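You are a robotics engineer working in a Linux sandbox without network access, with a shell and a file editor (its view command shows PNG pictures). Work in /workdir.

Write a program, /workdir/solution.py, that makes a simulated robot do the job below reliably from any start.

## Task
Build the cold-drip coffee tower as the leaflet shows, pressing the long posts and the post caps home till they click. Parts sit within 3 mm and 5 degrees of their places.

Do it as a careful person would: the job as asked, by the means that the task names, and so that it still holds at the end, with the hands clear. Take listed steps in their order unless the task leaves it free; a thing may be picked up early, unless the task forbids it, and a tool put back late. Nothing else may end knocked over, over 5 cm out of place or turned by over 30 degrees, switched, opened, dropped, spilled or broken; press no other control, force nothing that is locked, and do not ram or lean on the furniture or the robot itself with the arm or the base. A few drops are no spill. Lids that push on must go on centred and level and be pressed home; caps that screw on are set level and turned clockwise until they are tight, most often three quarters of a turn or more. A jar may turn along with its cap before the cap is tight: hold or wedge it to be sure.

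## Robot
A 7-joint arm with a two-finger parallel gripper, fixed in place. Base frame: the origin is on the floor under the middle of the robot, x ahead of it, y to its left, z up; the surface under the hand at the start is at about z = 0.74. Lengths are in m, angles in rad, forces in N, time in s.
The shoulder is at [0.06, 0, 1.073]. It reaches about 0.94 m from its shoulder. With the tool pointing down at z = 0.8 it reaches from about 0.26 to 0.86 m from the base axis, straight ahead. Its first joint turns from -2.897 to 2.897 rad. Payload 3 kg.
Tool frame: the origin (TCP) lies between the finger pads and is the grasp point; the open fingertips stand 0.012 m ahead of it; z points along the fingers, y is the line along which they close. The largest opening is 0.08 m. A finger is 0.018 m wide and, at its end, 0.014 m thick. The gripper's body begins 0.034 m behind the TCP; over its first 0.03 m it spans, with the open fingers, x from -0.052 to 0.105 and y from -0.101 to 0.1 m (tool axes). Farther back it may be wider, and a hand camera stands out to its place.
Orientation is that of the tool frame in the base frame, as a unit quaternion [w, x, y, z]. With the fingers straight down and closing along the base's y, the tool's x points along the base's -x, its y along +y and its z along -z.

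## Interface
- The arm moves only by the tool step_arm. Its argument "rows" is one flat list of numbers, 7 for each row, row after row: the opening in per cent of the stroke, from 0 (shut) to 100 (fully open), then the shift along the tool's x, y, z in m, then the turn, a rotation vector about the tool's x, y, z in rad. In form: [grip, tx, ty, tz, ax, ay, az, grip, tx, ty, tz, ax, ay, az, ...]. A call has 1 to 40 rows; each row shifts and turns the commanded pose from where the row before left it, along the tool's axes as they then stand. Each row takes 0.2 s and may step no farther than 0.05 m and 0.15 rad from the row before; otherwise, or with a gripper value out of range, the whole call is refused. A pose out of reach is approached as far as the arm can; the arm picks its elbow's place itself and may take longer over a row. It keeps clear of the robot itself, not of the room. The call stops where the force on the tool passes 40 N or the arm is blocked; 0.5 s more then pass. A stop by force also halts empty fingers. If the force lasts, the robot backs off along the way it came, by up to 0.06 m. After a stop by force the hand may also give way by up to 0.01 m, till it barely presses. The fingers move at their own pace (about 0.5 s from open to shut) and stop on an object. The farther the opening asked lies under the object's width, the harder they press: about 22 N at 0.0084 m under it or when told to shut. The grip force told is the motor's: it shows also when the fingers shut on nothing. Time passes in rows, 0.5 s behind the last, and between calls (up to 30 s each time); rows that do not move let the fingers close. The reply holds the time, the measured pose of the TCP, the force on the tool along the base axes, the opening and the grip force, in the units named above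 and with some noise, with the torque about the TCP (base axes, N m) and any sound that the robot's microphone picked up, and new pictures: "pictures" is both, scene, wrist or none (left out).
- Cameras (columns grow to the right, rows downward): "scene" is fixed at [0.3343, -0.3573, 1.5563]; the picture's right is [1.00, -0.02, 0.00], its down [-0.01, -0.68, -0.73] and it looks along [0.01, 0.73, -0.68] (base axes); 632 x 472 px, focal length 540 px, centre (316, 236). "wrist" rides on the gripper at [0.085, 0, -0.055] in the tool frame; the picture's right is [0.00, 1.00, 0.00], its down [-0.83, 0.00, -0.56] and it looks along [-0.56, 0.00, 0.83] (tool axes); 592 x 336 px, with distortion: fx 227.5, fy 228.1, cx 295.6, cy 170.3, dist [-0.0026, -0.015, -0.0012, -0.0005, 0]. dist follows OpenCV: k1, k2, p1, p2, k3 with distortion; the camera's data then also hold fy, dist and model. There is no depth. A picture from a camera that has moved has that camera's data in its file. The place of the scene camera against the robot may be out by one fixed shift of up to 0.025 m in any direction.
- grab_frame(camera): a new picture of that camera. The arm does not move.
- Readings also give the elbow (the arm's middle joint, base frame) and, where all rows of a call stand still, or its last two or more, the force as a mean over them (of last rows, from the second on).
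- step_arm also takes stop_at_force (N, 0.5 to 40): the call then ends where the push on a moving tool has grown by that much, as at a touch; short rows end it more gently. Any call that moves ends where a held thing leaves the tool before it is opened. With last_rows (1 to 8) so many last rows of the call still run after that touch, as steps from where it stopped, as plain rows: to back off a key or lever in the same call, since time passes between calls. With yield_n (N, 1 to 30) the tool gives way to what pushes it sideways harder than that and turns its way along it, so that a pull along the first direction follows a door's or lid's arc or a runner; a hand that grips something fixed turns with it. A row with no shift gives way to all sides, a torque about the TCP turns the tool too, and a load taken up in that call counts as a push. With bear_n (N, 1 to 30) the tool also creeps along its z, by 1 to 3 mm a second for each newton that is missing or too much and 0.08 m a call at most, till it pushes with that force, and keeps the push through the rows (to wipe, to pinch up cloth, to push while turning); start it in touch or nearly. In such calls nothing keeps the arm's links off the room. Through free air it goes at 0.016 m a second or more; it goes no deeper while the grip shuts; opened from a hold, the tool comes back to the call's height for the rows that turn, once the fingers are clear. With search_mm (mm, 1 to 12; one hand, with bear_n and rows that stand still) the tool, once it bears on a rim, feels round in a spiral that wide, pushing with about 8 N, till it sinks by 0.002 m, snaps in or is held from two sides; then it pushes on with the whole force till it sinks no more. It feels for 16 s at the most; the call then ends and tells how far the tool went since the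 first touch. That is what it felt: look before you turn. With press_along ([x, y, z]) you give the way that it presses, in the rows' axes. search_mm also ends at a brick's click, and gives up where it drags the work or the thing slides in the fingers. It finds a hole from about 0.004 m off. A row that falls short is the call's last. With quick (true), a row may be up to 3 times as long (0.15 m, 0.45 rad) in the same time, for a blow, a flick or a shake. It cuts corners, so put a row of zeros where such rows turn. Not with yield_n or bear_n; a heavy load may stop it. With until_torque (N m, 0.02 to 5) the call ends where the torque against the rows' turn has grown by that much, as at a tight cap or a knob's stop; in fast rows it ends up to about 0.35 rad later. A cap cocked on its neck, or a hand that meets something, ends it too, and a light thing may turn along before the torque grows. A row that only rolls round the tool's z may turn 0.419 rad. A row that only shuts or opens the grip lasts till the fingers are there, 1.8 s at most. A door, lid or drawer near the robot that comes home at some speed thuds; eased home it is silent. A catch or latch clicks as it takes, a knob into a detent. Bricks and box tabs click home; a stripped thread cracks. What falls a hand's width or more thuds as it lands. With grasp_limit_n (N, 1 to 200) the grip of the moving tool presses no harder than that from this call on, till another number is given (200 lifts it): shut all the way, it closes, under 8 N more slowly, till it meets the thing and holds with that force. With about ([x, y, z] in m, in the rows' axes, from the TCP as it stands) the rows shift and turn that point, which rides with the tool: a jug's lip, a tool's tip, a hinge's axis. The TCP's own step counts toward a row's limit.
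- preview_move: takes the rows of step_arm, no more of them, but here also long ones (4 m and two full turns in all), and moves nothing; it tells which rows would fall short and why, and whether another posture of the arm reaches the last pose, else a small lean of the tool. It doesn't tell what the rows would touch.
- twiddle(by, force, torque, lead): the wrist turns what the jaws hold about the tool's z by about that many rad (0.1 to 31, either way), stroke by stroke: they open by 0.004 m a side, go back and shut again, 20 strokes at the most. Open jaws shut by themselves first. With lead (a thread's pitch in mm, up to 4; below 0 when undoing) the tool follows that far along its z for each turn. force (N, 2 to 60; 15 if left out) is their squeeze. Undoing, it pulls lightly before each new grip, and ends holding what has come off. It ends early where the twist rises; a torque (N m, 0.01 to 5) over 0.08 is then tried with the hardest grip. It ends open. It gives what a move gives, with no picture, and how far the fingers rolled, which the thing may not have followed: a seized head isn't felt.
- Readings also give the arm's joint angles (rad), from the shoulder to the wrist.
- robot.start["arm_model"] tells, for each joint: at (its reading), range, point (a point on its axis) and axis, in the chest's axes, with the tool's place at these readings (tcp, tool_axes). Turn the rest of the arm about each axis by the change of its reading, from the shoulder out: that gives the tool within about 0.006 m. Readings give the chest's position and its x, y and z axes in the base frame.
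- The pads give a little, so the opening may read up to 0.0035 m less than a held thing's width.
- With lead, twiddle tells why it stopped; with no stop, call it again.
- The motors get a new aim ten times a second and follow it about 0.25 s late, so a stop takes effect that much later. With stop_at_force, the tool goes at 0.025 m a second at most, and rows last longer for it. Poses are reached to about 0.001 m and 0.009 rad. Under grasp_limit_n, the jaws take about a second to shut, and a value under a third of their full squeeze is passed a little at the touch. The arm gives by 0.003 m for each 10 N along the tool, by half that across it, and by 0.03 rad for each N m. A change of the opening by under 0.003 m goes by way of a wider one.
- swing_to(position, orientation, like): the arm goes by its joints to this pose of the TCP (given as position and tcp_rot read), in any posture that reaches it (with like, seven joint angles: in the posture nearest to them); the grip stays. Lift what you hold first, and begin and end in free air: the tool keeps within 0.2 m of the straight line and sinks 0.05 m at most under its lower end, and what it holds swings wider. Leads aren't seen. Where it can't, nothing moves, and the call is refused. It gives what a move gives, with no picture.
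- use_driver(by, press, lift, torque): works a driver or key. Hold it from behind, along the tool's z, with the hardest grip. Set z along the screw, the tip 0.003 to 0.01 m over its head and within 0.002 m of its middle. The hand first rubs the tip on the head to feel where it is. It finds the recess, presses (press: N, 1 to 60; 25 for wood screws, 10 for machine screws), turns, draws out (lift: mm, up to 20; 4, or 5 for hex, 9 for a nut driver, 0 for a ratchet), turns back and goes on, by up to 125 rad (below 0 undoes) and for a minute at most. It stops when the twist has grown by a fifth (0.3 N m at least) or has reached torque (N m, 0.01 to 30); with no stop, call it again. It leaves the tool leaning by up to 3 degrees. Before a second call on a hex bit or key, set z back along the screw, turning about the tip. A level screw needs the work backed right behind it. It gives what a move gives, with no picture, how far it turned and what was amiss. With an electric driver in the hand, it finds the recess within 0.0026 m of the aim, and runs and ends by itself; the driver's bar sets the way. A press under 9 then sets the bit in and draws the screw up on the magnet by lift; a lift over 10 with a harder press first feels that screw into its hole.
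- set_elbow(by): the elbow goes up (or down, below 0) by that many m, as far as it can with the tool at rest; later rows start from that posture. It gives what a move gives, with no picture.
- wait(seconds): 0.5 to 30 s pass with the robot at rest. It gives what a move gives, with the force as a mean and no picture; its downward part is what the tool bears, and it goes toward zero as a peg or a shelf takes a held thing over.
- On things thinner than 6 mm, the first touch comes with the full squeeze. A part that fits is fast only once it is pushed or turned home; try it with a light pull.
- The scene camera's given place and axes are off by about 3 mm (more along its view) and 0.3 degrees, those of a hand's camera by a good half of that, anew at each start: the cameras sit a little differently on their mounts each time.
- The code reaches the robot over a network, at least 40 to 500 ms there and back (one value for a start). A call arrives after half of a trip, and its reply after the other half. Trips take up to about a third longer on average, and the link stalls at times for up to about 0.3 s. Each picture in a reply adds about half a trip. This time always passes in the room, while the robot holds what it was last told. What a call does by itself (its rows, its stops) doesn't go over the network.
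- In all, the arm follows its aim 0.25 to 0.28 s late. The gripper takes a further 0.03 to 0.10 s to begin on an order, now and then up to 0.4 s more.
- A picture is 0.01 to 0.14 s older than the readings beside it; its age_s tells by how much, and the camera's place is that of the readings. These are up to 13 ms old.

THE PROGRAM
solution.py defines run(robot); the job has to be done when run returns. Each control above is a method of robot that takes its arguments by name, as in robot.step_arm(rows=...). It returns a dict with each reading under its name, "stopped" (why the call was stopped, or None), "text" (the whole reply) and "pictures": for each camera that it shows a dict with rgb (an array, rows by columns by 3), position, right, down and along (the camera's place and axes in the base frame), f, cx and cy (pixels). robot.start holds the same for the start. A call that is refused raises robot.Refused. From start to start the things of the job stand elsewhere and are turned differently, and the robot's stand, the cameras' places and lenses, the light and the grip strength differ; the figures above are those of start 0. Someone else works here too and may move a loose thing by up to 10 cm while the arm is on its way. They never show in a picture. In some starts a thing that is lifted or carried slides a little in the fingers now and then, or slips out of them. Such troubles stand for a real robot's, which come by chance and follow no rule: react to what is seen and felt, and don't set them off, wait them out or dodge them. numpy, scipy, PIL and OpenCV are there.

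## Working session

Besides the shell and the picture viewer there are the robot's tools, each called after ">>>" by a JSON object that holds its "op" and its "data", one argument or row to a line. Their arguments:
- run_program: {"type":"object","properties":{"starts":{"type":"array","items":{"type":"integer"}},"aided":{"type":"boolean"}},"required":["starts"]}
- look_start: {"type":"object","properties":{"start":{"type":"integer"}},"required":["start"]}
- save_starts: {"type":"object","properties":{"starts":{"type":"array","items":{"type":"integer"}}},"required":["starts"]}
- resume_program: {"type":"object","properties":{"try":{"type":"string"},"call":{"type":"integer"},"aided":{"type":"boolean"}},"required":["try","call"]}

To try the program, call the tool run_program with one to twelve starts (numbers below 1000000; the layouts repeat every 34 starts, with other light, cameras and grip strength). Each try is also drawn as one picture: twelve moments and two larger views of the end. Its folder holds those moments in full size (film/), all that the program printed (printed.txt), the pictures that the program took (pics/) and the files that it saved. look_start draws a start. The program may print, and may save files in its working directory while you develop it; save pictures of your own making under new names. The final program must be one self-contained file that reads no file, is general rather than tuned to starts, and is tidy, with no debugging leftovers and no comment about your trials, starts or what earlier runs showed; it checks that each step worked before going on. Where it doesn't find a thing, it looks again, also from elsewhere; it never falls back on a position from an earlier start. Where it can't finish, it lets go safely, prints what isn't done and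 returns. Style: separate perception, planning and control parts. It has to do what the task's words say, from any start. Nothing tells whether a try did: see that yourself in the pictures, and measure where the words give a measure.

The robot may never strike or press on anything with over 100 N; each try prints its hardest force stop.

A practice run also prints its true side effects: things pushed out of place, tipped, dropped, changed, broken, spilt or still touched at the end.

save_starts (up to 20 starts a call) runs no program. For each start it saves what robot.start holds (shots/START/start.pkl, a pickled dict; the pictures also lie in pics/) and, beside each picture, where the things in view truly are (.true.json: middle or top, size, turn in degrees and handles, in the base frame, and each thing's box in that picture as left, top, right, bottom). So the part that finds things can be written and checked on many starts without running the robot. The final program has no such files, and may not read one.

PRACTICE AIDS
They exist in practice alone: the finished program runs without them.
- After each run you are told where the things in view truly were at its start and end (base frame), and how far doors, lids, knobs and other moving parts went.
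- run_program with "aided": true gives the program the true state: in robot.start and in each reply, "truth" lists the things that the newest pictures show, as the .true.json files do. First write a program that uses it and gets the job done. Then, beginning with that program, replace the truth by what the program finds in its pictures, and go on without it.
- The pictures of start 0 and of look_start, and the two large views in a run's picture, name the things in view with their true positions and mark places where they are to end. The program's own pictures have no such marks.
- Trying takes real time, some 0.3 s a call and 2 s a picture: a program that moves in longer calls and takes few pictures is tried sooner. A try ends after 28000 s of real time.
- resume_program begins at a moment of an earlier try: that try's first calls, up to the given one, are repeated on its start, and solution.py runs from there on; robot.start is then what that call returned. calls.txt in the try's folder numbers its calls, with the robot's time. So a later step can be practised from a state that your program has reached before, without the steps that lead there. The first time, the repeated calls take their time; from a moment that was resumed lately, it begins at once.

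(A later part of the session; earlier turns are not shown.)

>>> {"op": "run_program", "data": {
  "starts": [171,172,173,174,175]
}}

```text
start 171: the program ran to its end; ended at 937 s after 446 calls; force stops 0; side effects: none; picture: runs/046_start171/film.png
truly, at the start (base frame, m): tower base middle [0.37, 0.499, 0.751], turned 149.0 degrees; short post middle [0.526, 0.299, 0.822], turned -6.0 degrees; short post middle [0.581, 0.293, 0.822], turned -6.0 degrees; short post middle [0.637, 0.287, 0.822], turned -6.0 degrees; round shelf middle [0.219, 0.679, 0.746], turned -42.0 degrees; round shelf middle [-0.066, 0.718, 0.746], turned -133.0 degrees; glass carafe middle [0.311, 0.264, 0.792], turned 44.0 degrees; funnel lid middle [0.177, 0.394, 0.75], turned 175.0 degrees; grounds cylinder middle [0.436, 0.229, 0.777], turned -66.0 degrees; filter disc middle [0.164, 0.532, 0.769], turned -115.0 degrees; shower lid middle [0.061, 0.59, 0.749], turned 150.0 degrees; water flask middle [0.561, 0.073, 0.792], turned -162.0 degrees; flask lid middle [0.058, 0.795, 0.75], turned 57.0 degrees; valve needle middle [0.69, 0.282, 0.807], turned -6.0 degrees; long post middle [0.549, 0.353, 0.839], turned -6.0 degrees; post cap middle [0.382, 0.296, 0.751], turned 160.0 degrees
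truly, at the end (base frame, m): tower base middle [0.37, 0.499, 0.751], turned 149.0 degrees; short post middle [0.338, 0.557, 0.989], turned 58.0 degrees; short post middle [0.336, 0.442, 0.989], turned 48.0 degrees; short post middle [0.436, 0.498, 0.989], turned 29.0 degrees; round shelf middle [0.37, 0.499, 0.918], turned -92.0 degrees; round shelf middle [0.37, 0.499, 1.035], turned 149.0 degrees; glass carafe middle [0.37, 0.498, 0.809], turned -7.0 degrees; funnel lid middle [0.37, 0.498, 0.864], turned -16.0 degrees; grounds cylinder middle [0.37, 0.498, 0.944], turned -33.0 degrees; filter disc middle [0.369, 0.498, 0.943], turned -97.0 degrees; shower lid middle [0.37, 0.497, 0.984], turned 119.0 degrees; water flask middle [0.37, 0.499, 1.078], turned -119.0 degrees; flask lid middle [0.369, 0.499, 1.132], turned 17.0 degrees; valve needle middle [0.368, 0.499, 1.098], turned 28.0 degrees; long post middle [0.339, 0.557, 0.844], turned 28.0 degrees; post cap middle [0.338, 0.557, 1.052], turned 169.0 degrees
The tower is built.

start 172: the program ran to its end; ended at 2863 s after 1142 calls; force stops 0; side effects: none; picture: runs/046_start172/film.png
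truly, at the start (base frame, m): tower base middle [0.51, 0.494, 0.751], turned -33.0 degrees; short post middle [0.663, 0.431, 0.822], turned -66.0 degrees; short post middle [0.687, 0.38, 0.822], turned -66.0 degrees; short post middle [0.71, 0.329, 0.822], turned -66.0 degrees; round shelf middle [0.371, 0.663, 0.746], turned -47.0 degrees; round shelf middle [0.087, 0.74, 0.746], turned -11.0 degrees; glass carafe middle [0.511, 0.274, 0.792], turned -49.0 degrees; funnel lid middle [0.315, 0.368, 0.75], turned 154.0 degrees; grounds cylinder middle [0.625, 0.253, 0.777], turned 140.0 degrees; filter disc middle [0.303, 0.515, 0.769], turned 62.0 degrees; shower lid middle [0.177, 0.556, 0.749], turned -177.0 degrees; water flask middle [0.577, 0.143, 0.792], turned -156.0 degrees; flask lid middle [0.285, 0.801, 0.75], turned 27.0 degrees; valve needle middle [0.731, 0.28, 0.807], turned -66.0 degrees; long post middle [0.722, 0.438, 0.839], turned -66.0 degrees; post cap middle [0.475, 0.201, 0.751], turned 91.0 degrees
truly, at the end (base frame, m): tower base middle [0.51, 0.494, 0.751], turned -33.0 degrees; short post middle [0.443, 0.498, 0.989], turned -154.0 degrees; short post middle [0.546, 0.549, 0.989], turned 56.0 degrees; short post middle [0.539, 0.435, 0.989], turned 7.0 degrees; round shelf middle [0.51, 0.494, 0.918], turned -33.0 degrees; round shelf middle [0.509, 0.493, 1.035], turned -33.0 degrees; glass carafe middle [0.511, 0.494, 0.809], turned -22.0 degrees; grounds cylinder middle [0.51, 0.493, 0.944], turned 137.0 degrees; filter disc middle [0.51, 0.493, 0.943], turned 68.0 degrees; shower lid middle [0.51, 0.494, 0.984], turned 126.0 degrees; water flask middle [0.509, 0.493, 1.078], turned -129.0 degrees; flask lid middle [0.505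, 0.495, 1.14], turned -2.0 degrees; valve needle middle [0.731, 0.282, 0.807], turned -85.0 degrees; long post middle [0.444, 0.498, 0.844], turned 18.0 degrees; post cap middle [0.443, 0.498, 1.052], turned 147.0 degrees; long post middle [0.546, 0.549, 0.844], turned 22.0 degrees
Setback: the arm has no clear way.
Setback: the part slipped out of the fingers.
Setback: the part slipped out of the fingers.
Setback: the flask lid is not where it was.
Setback: the flask lid is not where it was.
Setback: the flask lid is not where it was.
Setback: the fingers did not get hold of the flask lid.
Setback: the flask lid is not where it was.
Setback: the part slipped out of the fingers.
Setback: the flask lid is not where it was.
Setback: the fingers did not get hold of the flask lid.
Setback: the flask lid does not go in.
Setback: the valve needle does not go in.
Setback: the valve needle does not go in.
Not done: these parts are not in the tower: valve needle.

start 173: the program ran to its end; ended at 1146 s after 492 calls; force stops 0; side effects: none; picture: runs/046_start173/film.png
truly, at the start (base frame, m): tower base middle [0.545, 0.415, 0.751], turned -72.0 degrees; short post middle [0.666, 0.289, 0.822], turned -58.0 degrees; short post middle [0.696, 0.242, 0.822], turned -58.0 degrees; short post middle [0.726, 0.195, 0.822], turned -58.0 degrees; round shelf middle [0.359, 0.564, 0.746], turned -52.0 degrees; round shelf middle [0.047, 0.62, 0.746], turned 59.0 degrees; glass carafe middle [0.408, 0.181, 0.792], turned -82.0 degrees; funnel lid middle [0.298, 0.415, 0.75], turned 43.0 degrees; grounds cylinder middle [0.538, 0.04, 0.777], turned 117.0 degrees; filter disc middle [0.242, 0.347, 0.769], turned 136.0 degrees; shower lid middle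 [0.15, 0.481, 0.749], turned -51.0 degrees; water flask middle [0.685, -0.059, 0.792], turned -99.0 degrees; flask lid middle [0.256, 0.758, 0.75], turned 61.0 degrees; valve needle middle [0.754, 0.149, 0.807], turned -58.0 degrees; long post middle [0.723, 0.304, 0.839], turned -58.0 degrees; post cap middle [0.367, 0.389, 0.751], turned 119.0 degrees
truly, at the end (base frame, m): tower base middle [0.545, 0.415, 0.751], turned -72.0 degrees; short post middle [0.496, 0.46, 0.989], turned -112.0 degrees; short post middle [0.531, 0.35, 0.989], turned 48.0 degrees; round shelf middle [0.546, 0.415, 0.918], turned -73.0 degrees; round shelf middle [0.545, 0.415, 1.035], turned -72.0 degrees; glass carafe middle [0.544, 0.415, 0.809], turned -95.0 degrees; funnel lid middle [0.545, 0.415, 0.864], turned 81.0 degrees; grounds cylinder middle [0.545, 0.415, 0.944], turned 164.0 degrees; filter disc middle [0.546, 0.415, 0.943], turned 113.0 degrees; shower lid middle [0.545, 0.415, 0.984], turned -94.0 degrees; water flask middle [0.545, 0.415, 1.078], turned -52.0 degrees; flask lid middle [0.545, 0.414, 1.132], turned 49.0 degrees; valve needle middle [0.545, 0.414, 1.098], turned -32.0 degrees; long post middle [0.496, 0.46, 0.844], turned -112.0 degrees; post cap middle [0.608, 0.435, 1.052], turned 118.0 degrees; long post middle [0.531, 0.351, 0.844], turned 27.0 degrees
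Setback: the part slipped out of the fingers.
Setback: the part slipped out of the fingers.
The tower is built.

start 174: the program ran to its end; ended at 975 s after 458 calls; force stops 0; side effects: none; picture: runs/046_start174/film.png
truly, at the start (base frame, m): tower base middle [0.425, 0.315, 0.751], turned -131.0 degrees; short post middle [0.588, 0.297, 0.822], turned -46.0 degrees; short post middle [0.627, 0.257, 0.822], turned -46.0 degrees; short post middle [0.666, 0.216, 0.822], turned -46.0 degrees; round shelf middle [0.26, 0.463, 0.746], turned -59.0 degrees; round shelf middle [-0.013, 0.564, 0.746], turned 147.0 degrees; glass carafe middle [0.444, 0.01, 0.792], turned 175.0 degrees; funnel lid middle [0.184, 0.302, 0.75], turned 101.0 degrees; grounds cylinder middle [0.535, 0.194, 0.777], turned -124.0 degrees; filter disc middle [0.258, 0.233, 0.769], turned 108.0 degrees; shower lid middle [0.118, 0.372, 0.749], turned -61.0 degrees; water flask middle [0.707, -0.091, 0.792], turned -7.0 degrees; flask lid middle [0.203, 0.659, 0.75], turned -51.0 degrees; valve needle middle [0.703, 0.178, 0.807], turned -46.0 degrees; long post middle [0.641, 0.323, 0.839], turned -46.0 degrees; post cap middle [0.34, 0.194, 0.751], turned 134.0 degrees
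truly, at the end (base frame, m): tower base middle [0.425, 0.315, 0.751], turned -131.0 degrees; short post middle [0.362, 0.294, 0.989], turned -151.0 degrees; short post middle [0.438, 0.38, 0.989], turned 28.0 degrees; short post middle [0.474, 0.272, 0.989], turned 38.0 degrees; round shelf middle [0.425, 0.315, 0.918], turned -131.0 degrees; round shelf middle [0.424, 0.315, 1.035], turned 108.0 degrees; glass carafe middle [0.424, 0.315, 0.809], turned -105.0 degrees; funnel lid middle [0.424, 0.314, 0.864], turned -161.0 degrees; grounds cylinder middle [0.425, 0.316, 0.944], turned -165.0 degrees; filter disc middle [0.424, 0.315, 0.943], turned 88.0 degrees; shower lid middle [0.425, 0.316, 0.984], turned -93.0 degrees; water flask middle [0.424, 0.316, 1.078], turned 41.0 degrees; flask lid middle [0.425, 0.315, 1.132], turned -63.0 degrees; valve needle middle [0.425, 0.314, 1.098], turned -21.0 degrees; long post middle [0.362, 0.293, 0.844], turned 19.0 degrees; post cap middle [0.438, 0.38, 1.052], turned 83.0 degrees
The tower is built.

start 175: the program ran to its end; ended at 995 s after 491 calls; force stops 0; side effects: none; picture: runs/046_start175/film.png
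truly, at the start (base frame, m): tower base middle [0.557, 0.428, 0.751], turned -39.0 degrees; short post middle [0.705, 0.292, 0.822], turned -35.0 degrees; short post middle [0.751, 0.26, 0.822], turned -35.0 degrees; short post middle [0.797, 0.227, 0.822], turned -35.0 degrees; round shelf middle [0.419, 0.612, 0.746], turned 34.0 degrees; round shelf middle [0.154, 0.688, 0.746], turned 85.0 degrees; glass carafe middle [0.785, 0.46, 0.792], turned 123.0 degrees; funnel lid middle [0.349, 0.408, 0.75], turned -39.0 degrees; grounds cylinder middle [0.59, 0.195, 0.777], turned -42.0 degrees; filter disc middle [0.288, 0.551, 0.769], turned -43.0 degrees; shower lid middle [0.235, 0.479, 0.749], turned -22.0 degrees; water flask middle [0.673, 0.072, 0.792], turned -27.0 degrees; flask lid middle [0.349, 0.762, 0.75], turned 58.0 degrees; valve needle middle [0.84, 0.197, 0.807], turned -35.0 degrees; long post middle [0.752, 0.327, 0.839], turned -35.0 degrees; post cap middle [0.527, 0.165, 0.751], turned -48.0 degrees
truly, at the end (base frame, m): tower base middle [0.557, 0.428, 0.751], turned -39.0 degrees; short post middle [0.492, 0.439, 0.989], turned 11.0 degrees; short post middle [0.599, 0.479, 0.989], turned 31.0 degrees; short post middle [0.58, 0.367, 0.989], turned 22.0 degrees; round shelf middle [0.558, 0.429, 0.918], turned 81.0 degrees; round shelf middle [0.558, 0.428, 1.035], turned 81.0 degrees; glass carafe middle [0.558, 0.428, 0.809], turned 84.0 degrees; grounds cylinder middle [0.558, 0.428, 0.944], turned -11.0 degrees; filter disc middle [0.558, 0.428, 0.943], turned -72.0 degrees; shower lid middle [0.557, 0.429, 0.984], turned -52.0 degrees; water flask middle [0.558, 0.429, 1.078], turned 5.0 degrees; flask lid middle [0.559,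 0.43, 1.132], turned 60.0 degrees; valve needle middle [0.559, 0.43, 1.098], turned -9.0 degrees; long post middle [0.492, 0.439, 0.844], turned 11.0 degrees; post cap middle [0.492, 0.439, 1.052], turned 3.0 degrees; long post middle [0.599, 0.479, 0.844], turned 41.0 degrees
The tower is built.
```

```bash
cd /workdir; uptime; nproc; for s in 171 172 173 174 175; do d=runs/046_start$s; echo $s $(find $d -type f -printf '%TH:%TM\n' | sort | sed -n '1p;$p'); done; cat runs/046_start172/printed.txt | head -30; grep -n -i -E "thud|left the tool" runs/046_start17[23]/calls.txt | cut -c1-220 | head; head -3 runs/046_start172/calls.txt | cut -c1-250; ls runs/046_start172/pics | tail -5
```

```text
 15:48:46 up  4:17,  0 users,  load average: 0.06, 0.02, 0.00
2
171 00:00 14:40
172 00:00 15:46
173 00:00 14:44
174 00:00 14:41
175 00:00 14:41
Setback: the arm has no clear way.
Setback: the part slipped out of the fingers.
Setback: the part slipped out of the fingers.
Setback: the flask lid is not where it was.
Setback: the flask lid is not where it was.
Setback: the flask lid is not where it was.
Setback: the fingers did not get hold of the flask lid.
Setback: the flask lid is not where it was.
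Setback: the part slipped out of the fingers.
Setback: the flask lid is not where it was.
Setback: the fingers did not get hold of the flask lid.
Setback: the flask lid does not go in.
Setback: the valve needle does not go in.
Setback: the valve needle does not go in.
Not done: these parts are not in the tower: valve needle.
1 1.3 s step_arm
2 6.4 s step_arm
3 8.0 s set_elbow
981_wrist.png
988_wrist.json
988_wrist.png
998_wrist.json
998_wrist.png
```

View /workdir/runs/046_start172/film.png

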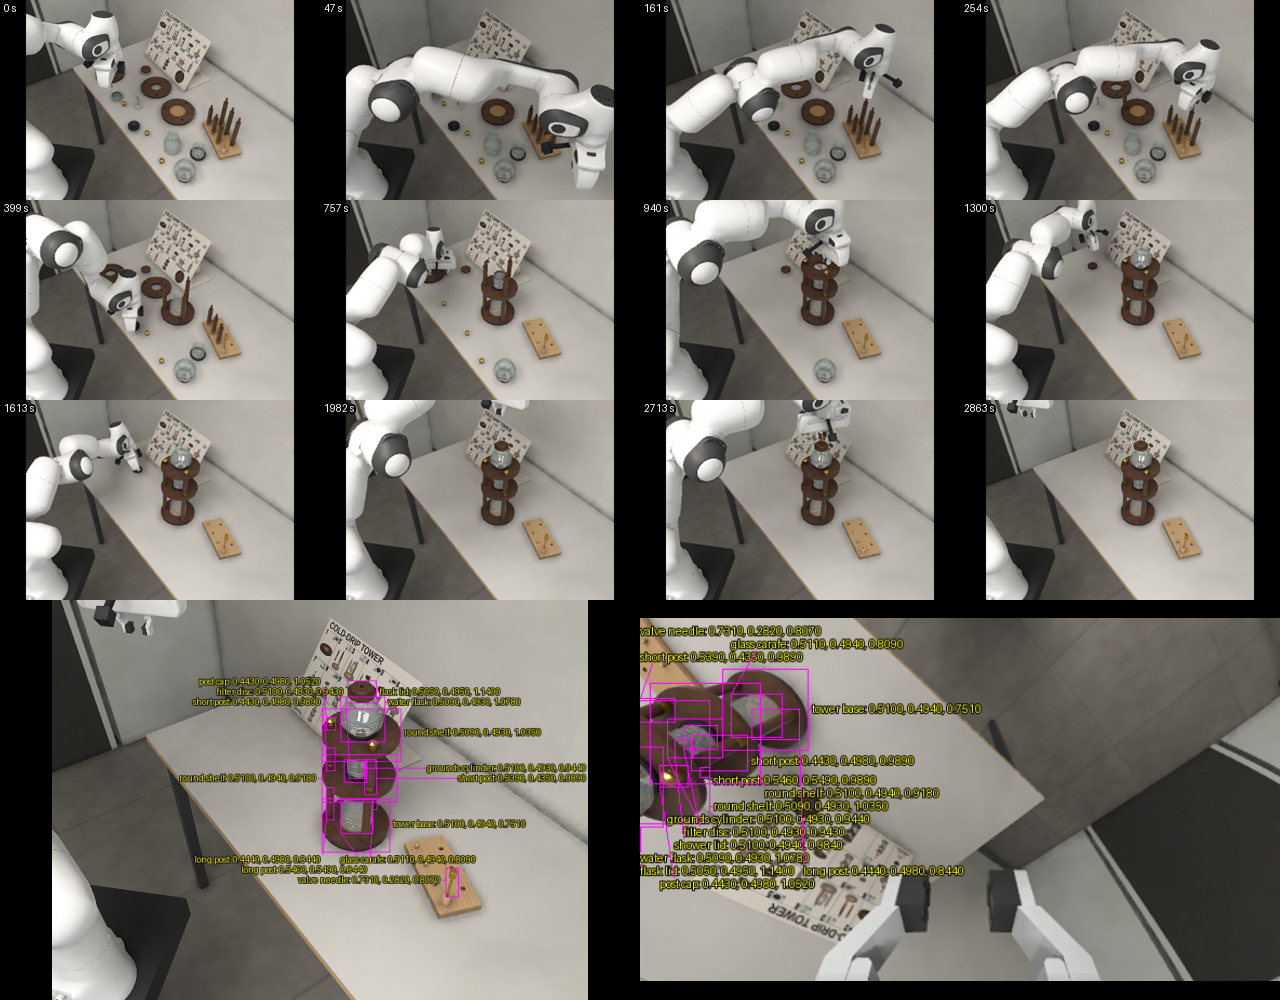

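View /workdir/runs/046_start172/pics/998_wrist.png

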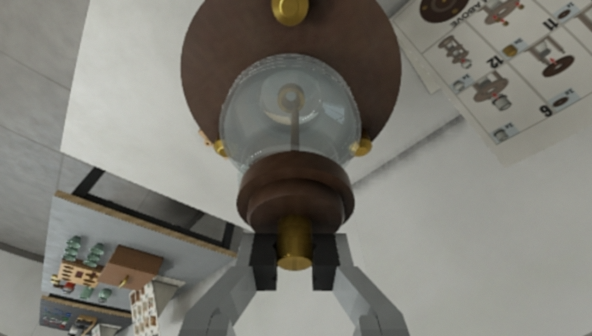

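>>> {"op": "run_program", "data": {
  "starts": [176,177,178,179,181]
}}

```text
start 176: the program ran to its end; ended at 983 s after 426 calls; force stops 0; side effects: none; picture: runs/047_start176/film.png
truly, at the start (base frame, m): tower base middle [0.424, 0.388, 0.751], turned 134.0 degrees; short post middle [0.649, 0.327, 0.822], turned -46.0 degrees; short post middle [0.688, 0.286, 0.822], turned -46.0 degrees; short post middle [0.727, 0.246, 0.822], turned -46.0 degrees; round shelf middle [0.294, 0.547, 0.746], turned -43.0 degrees; round shelf middle [0.045, 0.642, 0.746], turned -3.0 degrees; glass carafe middle [0.487, 0.194, 0.792], turned 63.0 degrees; funnel lid middle [0.241, 0.334, 0.75], turned -134.0 degrees; grounds cylinder middle [0.525, 0.01, 0.777], turned -64.0 degrees; filter disc middle [0.198, 0.716, 0.769], turned -133.0 degrees; shower lid middle [0.14, 0.41, 0.749], turned -56.0 degrees; water flask middle [0.691, 0.094, 0.792], turned -150.0 degrees; flask lid middle [0.248, 0.777, 0.75], turned -83.0 degrees; valve needle middle [0.764, 0.208, 0.807], turned -46.0 degrees; long post middle [0.702, 0.353, 0.839], turned -46.0 degrees; post cap middle [0.186, 0.47, 0.751], turned 68.0 degrees
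truly, at the end (base frame, m): tower base middle [0.424, 0.388, 0.751], turned 134.0 degrees; short post middle [0.375, 0.342, 0.989], turned 24.0 degrees; short post middle [0.407, 0.452, 0.989], turned 24.0 degrees; short post middle [0.487, 0.369, 0.989], turned 63.0 degrees; round shelf middle [0.424, 0.388, 0.918], turned -106.0 degrees; round shelf middle [0.423, 0.388, 1.035], turned -106.0 degrees; glass carafe middle [0.424, 0.388, 0.809], turned 136.0 degrees; grounds cylinder middle [0.424, 0.389, 0.944], turned -24.0 degrees; filter disc middle [0.424, 0.389, 0.943], turned -159.0 degrees; water flask middle [0.424, 0.387, 1.078], turned -116.0 degrees; flask lid middle [0.423, 0.388, 1.132], turned -109.0 degrees; valve needle middle [0.422, 0.388, 1.098], turned -17.0 degrees; long post middle [0.376, 0.342, 0.844], turned 14.0 degrees; post cap middle [0.375, 0.342, 1.052], turned 93.0 degrees; long post middle [0.408, 0.452, 0.844], turned 13.0 degrees; post cap middle [0.407, 0.452, 1.052], turned 178.0 degrees
Setback: the shower lid is not where it was.
The tower is built.

start 177: the program ran to its end; ended at 918 s after 407 calls; force stops 0; side effects: none; picture: runs/047_start177/film.png
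truly, at the start (base frame, m): tower base middle [0.589, 0.076, 0.751], turned -15.0 degrees; short post middle [0.745, -0.034, 0.822], turned -95.0 degrees; short post middle [0.741, -0.09, 0.822], turned -95.0 degrees; short post middle [0.736, -0.145, 0.822], turned -95.0 degrees; round shelf middle [0.662, 0.316, 0.746], turned -97.0 degrees; round shelf middle [0.579, 0.538, 0.746], turned 102.0 degrees; glass carafe middle [0.465, -0.171, 0.792], turned 93.0 degrees; funnel lid middle [0.435, 0.219, 0.75], turned -83.0 degrees; grounds cylinder middle [0.643, -0.219, 0.777], turned 161.0 degrees; filter disc middle [0.523, 0.346, 0.769], turned -171.0 degrees; shower lid middle [0.441, 0.377, 0.749], turned 53.0 degrees; water flask middle [0.522, -0.315, 0.792], turned -105.0 degrees; flask lid middle [0.743, 0.546, 0.75], turned -146.0 degrees; valve needle middle [0.731, -0.198, 0.807], turned -95.0 degrees; long post middle [0.8, -0.056, 0.839], turned -95.0 degrees; post cap middle [0.482, -0.062, 0.751], turned 108.0 degrees
truly, at the end (base frame, m): tower base middle [0.589, 0.076, 0.751], turned -15.0 degrees; short post middle [0.525, 0.058, 0.989], turned -15.0 degrees; short post middle [0.606, 0.139, 0.989], turned -145.0 degrees; short post middle [0.636, 0.029, 0.989], turned -55.0 degrees; round shelf middle [0.589, 0.075, 0.918], turned 105.0 degrees; round shelf middle [0.589, 0.075, 1.035], turned 105.0 degrees; glass carafe middle [0.588, 0.076, 0.809], turned 68.0 degrees; grounds cylinder middle [0.59, 0.076, 0.944], turned 136.0 degrees; filter disc middle [0.59, 0.076, 0.943], turned 144.0 degrees; water flask middle [0.59, 0.074, 1.078], turned -69.0 degrees; flask lid middle [0.589, 0.075, 1.132], turned -1.0 degrees; valve needle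 middle [0.589, 0.075, 1.098], turned -75.0 degrees; long post middle [0.525, 0.059, 0.844], turned -155.0 degrees; post cap middle [0.606, 0.139, 1.052], turned 93.0 degrees; long post middle [0.606, 0.14, 0.844], turned -155.0 degrees; post cap middle [0.636, 0.029, 1.052], turned 74.0 degrees
The tower is built.

start 178: the program ran to its end; ended at 1107 s after 435 calls; force stops 0; side effects: none; picture: runs/047_start178/film.png
truly, at the start (base frame, m): tower base middle [0.522, 0.465, 0.751], turned 143.0 degrees; short post middle [0.672, 0.331, 0.822], turned -76.0 degrees; short post middle [0.685, 0.277, 0.822], turned -76.0 degrees; short post middle [0.698, 0.222, 0.822], turned -76.0 degrees; round shelf middle [0.384, 0.655, 0.746], turned 135.0 degrees; round shelf middle [0.109, 0.756, 0.746], turned 30.0 degrees; glass carafe middle [0.555, 0.155, 0.792], turned 60.0 degrees; funnel lid middle [0.32, 0.441, 0.75], turned 48.0 degrees; grounds cylinder middle [0.655, 0.051, 0.777], turned 28.0 degrees; filter disc middle [0.368, 0.337, 0.769], turned -177.0 degrees; shower lid middle [0.203, 0.577, 0.749], turned -32.0 degrees; water flask middle [0.831, 0.025, 0.792], turned 16.0 degrees; flask lid middle [0.3, 0.801, 0.75], turned -7.0 degrees; valve needle middle [0.711, 0.171, 0.807], turned -76.0 degrees; long post middle [0.73, 0.327, 0.839], turned -76.0 degrees; post cap middle [0.592, 0.359, 0.751], turned 35.0 degrees
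truly, at the end (base frame, m): tower base middle [0.522, 0.465, 0.751], turned 143.0 degrees; short post middle [0.496, 0.526, 0.989], turned -117.0 degrees; short post middle [0.482, 0.411, 0.989], turned -117.0 degrees; round shelf middle [0.522, 0.465, 0.918], turned 143.0 degrees; round shelf middle [0.522, 0.464, 1.035], turned 23.0 degrees; glass carafe middle [0.522, 0.465, 0.809], turned 33.0 degrees; funnel lid middle [0.522, 0.465, 0.864], turned 172.0 degrees; grounds cylinder middle [0.521, 0.464, 0.944], turned 31.0 degrees; filter disc middle [0.522, 0.465, 0.943], turned 172.0 degrees; shower lid middle [0.521, 0.464, 0.984], turned -39.0 degrees; water flask middle [0.522, 0.464, 1.078], turned 61.0 degrees; flask lid middle [0.521, 0.464, 1.132], turned -3.0 degrees; valve needle middle [0.521, 0.464, 1.098], turned -39.0 degrees; long post middle [0.496, 0.525, 0.844], turned -107.0 degrees; post cap middle [0.587, 0.457, 1.052], turned -171.0 degrees; long post middle [0.482, 0.412, 0.844], turned -117.0 degrees
The tower is built.

start 179: the program ran to its end; ended at 931 s after 423 calls; force stops 0; side effects: none; picture: runs/047_start179/film.png
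truly, at the start (base frame, m): tower base middle [0.434, 0.506, 0.751], turned 137.0 degrees; short post middle [0.466, 0.332, 0.822], turned -42.0 degrees; short post middle [0.507, 0.294, 0.822], turned -42.0 degrees; short post middle [0.549, 0.257, 0.822], turned -42.0 degrees; round shelf middle [0.237, 0.643, 0.746], turned -36.0 degrees; round shelf middle [0.039, 0.645, 0.746], turned -25.0 degrees; glass carafe middle [0.437, 0.169, 0.792], turned 100.0 degrees; funnel lid middle [0.254, 0.38, 0.75], turned -55.0 degrees; grounds cylinder middle [0.623, 0.44, 0.777], turned 79.0 degrees; filter disc middle [0.217, 0.461, 0.769], turned -74.0 degrees; shower lid middle [0.149, 0.407, 0.749], turned -69.0 degrees; water flask middle [0.549, 0.031, 0.792], turned 128.0 degrees; flask lid middle [0.179, 0.819, 0.75], turned 47.0 degrees; valve needle middle [0.588, 0.221, 0.807], turned -42.0 degrees; long post middle [0.517, 0.361, 0.839], turned -42.0 degrees; post cap middle [0.317, 0.354, 0.751], turned 129.0 degrees
truly, at the end (base frame, m): tower base middle [0.434, 0.506, 0.751], turned 137.0 degrees; short post middle [0.415, 0.569, 0.989], turned -104.0 degrees; short post middle [0.389, 0.458, 0.989], turned 37.0 degrees; round shelf middle [0.435, 0.506, 0.918], turned -103.0 degrees; round shelf middle [0.434, 0.506, 1.035], turned -103.0 degrees; glass carafe middle [0.435, 0.506, 0.809], turned -173.0 degrees; grounds cylinder middle [0.434, 0.505, 0.944], turned 126.0 degrees; filter disc middle [0.434, 0.506, 0.943], turned -77.0 degrees; shower lid middle [0.434, 0.505, 0.984], turned -82.0 degrees; water flask middle [0.435, 0.506, 1.078], turned -175.0 degrees; flask lid middle [0.433, 0.507, 1.132], turned 13.0 degrees; valve needle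 middle [0.433, 0.507, 1.098], turned -2.0 degrees; long post middle [0.415, 0.57, 0.844], turned 27.0 degrees; post cap middle [0.389, 0.458, 1.052], turned 127.0 degrees; long post middle [0.389, 0.458, 0.844], turned 27.0 degrees; post cap middle [0.415, 0.57, 1.052], turned -50.0 degrees
The tower is built.

start 181: the program ran to its end; ended at 1013 s after 453 calls; force stops 0; side effects: none; picture: runs/047_start181/film.png
truly, at the start (base frame, m): tower base middle [0.498, 0.35, 0.751], turned 47.0 degrees; short post middle [0.689, 0.31, 0.822], turned -67.0 degrees; short post middle [0.711, 0.259, 0.822], turned -67.0 degrees; short post middle [0.733, 0.207, 0.822], turned -67.0 degrees; round shelf middle [0.345, 0.47, 0.746], turned -45.0 degrees; round shelf middle [0.166, 0.609, 0.746], turned -20.0 degrees; glass carafe middle [0.592, 0.096, 0.792], turned 157.0 degrees; funnel lid middle [0.198, 0.285, 0.75], turned 135.0 degrees; grounds cylinder middle [0.801, 0.026, 0.777], turned 10.0 degrees; filter disc middle [0.379, 0.246, 0.769], turned -39.0 degrees; shower lid middle [0.147, 0.363, 0.749], turned -65.0 degrees; water flask middle [0.678, -0.141, 0.792], turned 93.0 degrees; flask lid middle [0.26, 0.242, 0.75], turned 43.0 degrees; valve needle middle [0.754, 0.158, 0.807], turned -67.0 degrees; long post middle [0.748, 0.316, 0.839], turned -67.0 degrees; post cap middle [0.617, 0.2, 0.751], turned 104.0 degrees
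truly, at the end (base frame, m): tower base middle [0.498, 0.35, 0.751], turned 47.0 degrees; short post middle [0.451, 0.395, 0.989], turned 36.0 degrees; short post middle [0.483, 0.285, 0.989], turned -103.0 degrees; short post middle [0.561, 0.369, 0.989], turned -3.0 degrees; round shelf middle [0.498, 0.35, 0.918], turned 47.0 degrees; round shelf middle [0.498, 0.35, 1.035], turned -73.0 degrees; glass carafe middle [0.498, 0.35, 0.809], turned 164.0 degrees; grounds cylinder middle [0.497, 0.35, 0.944], turned 77.0 degrees; filter disc middle [0.498, 0.35, 0.943], turned -42.0 degrees; shower lid middle [0.497, 0.35, 0.984], turned -108.0 degrees; water flask middle [0.498, 0.351, 1.078], turned 140.0 degrees; flask lid middle [0.498, 0.35, 1.132], turned 39.0 degrees; valve needle middle [0.498, 0.351, 1.098], turned -43.0 degrees; long post middle [0.45, 0.395, 0.844], turned -113.0 degrees; post cap middle [0.561, 0.369, 1.052], turned -159.0 degrees; long post middle [0.483, 0.286, 0.844], turned -103.0 degrees
Setback: the part slipped out of the fingers.
The tower is built.
```

```bash
cd /workdir && md5sum solution.py runs/04[67]_*/solution.py | cut -c1-32 | uniq -c && python - <<'E'
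import glob
from PIL import Image, ImageDraw
import numpy as np, json
ds=[d for d in sorted(glob.glob('runs/04[67]_start*')) if '172' not in d]
base={171:(.37,.499),173:(.545,.415),174:(.425,.315),175:(.557,.428),176:(.424,.388),177:(.589,.076),178:(.522,.465),179:(.434,.506),181:(.498,.35)}
S=Image.new('RGB',(3*560,3*470))
for i,d in enumerate(ds):
    f=sorted(glob.glob(d+'/film/*'))
    f=[x for x in f if x.endswith(('.png','.jpg'))]
    if i==0: print(f[-3:])
    im=Image.open([x for x in f if 'wrist' not in x][-1]).convert('RGB'); w,h=im.size
    im=im.crop((int(w*.15),int(h*.08),int(w*.9),int(h*.92))).resize((560,470),Image.LANCZOS)
    ImageDraw.Draw(im).text((5,5),d[-3:],fill='yellow')
    S.paste(im,(i%3*560,i//3*470))
S.save('view/final_ends.png')
E
```

```text
     11 8d888c16580d2f24ce084f90c2f2f4d3
['runs/046_start171/film/09_697s.png', 'runs/046_start171/film/10_822s.png', 'runs/046_start171/film/11_937s.png']
```

View /workdir/view/final_ends.png

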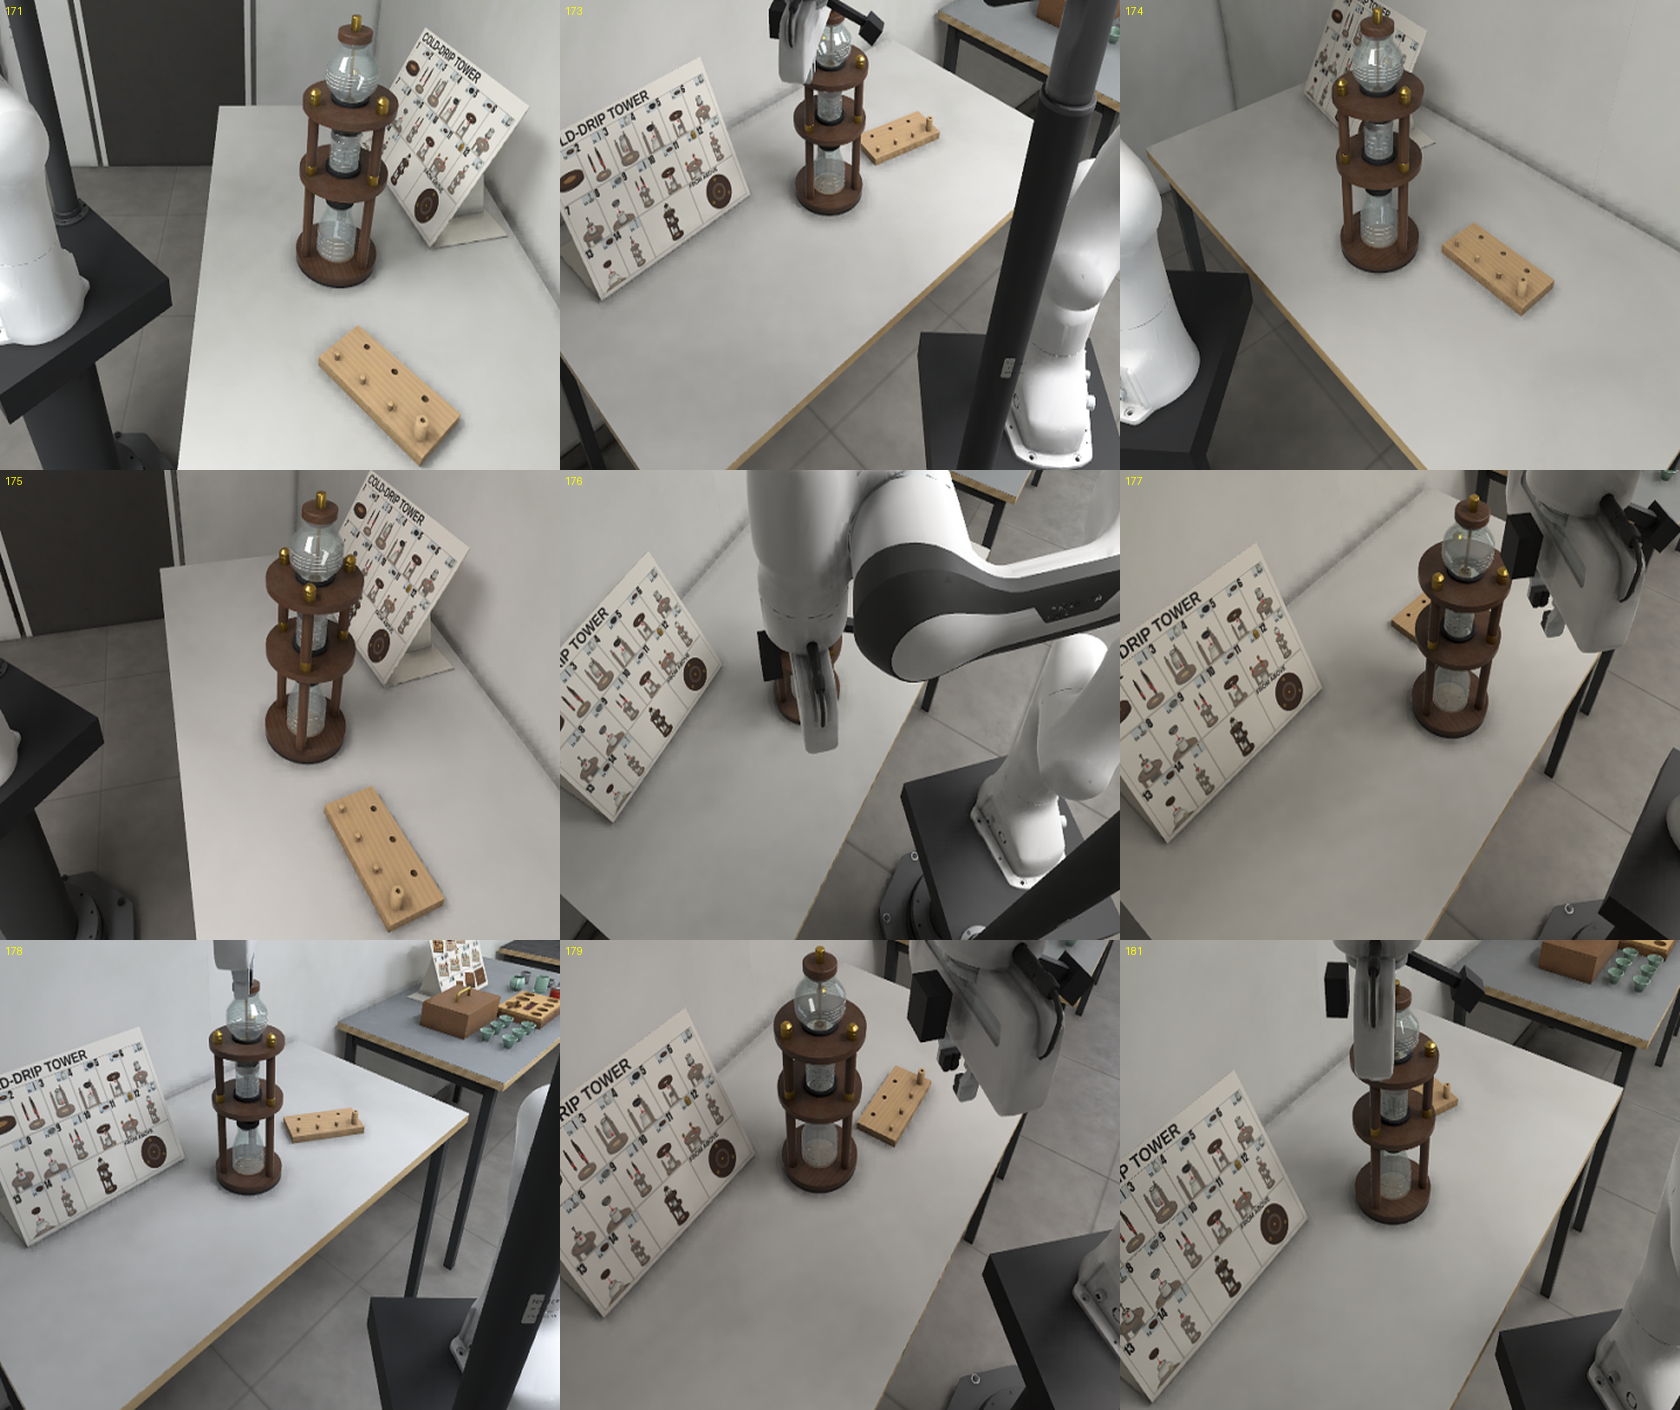

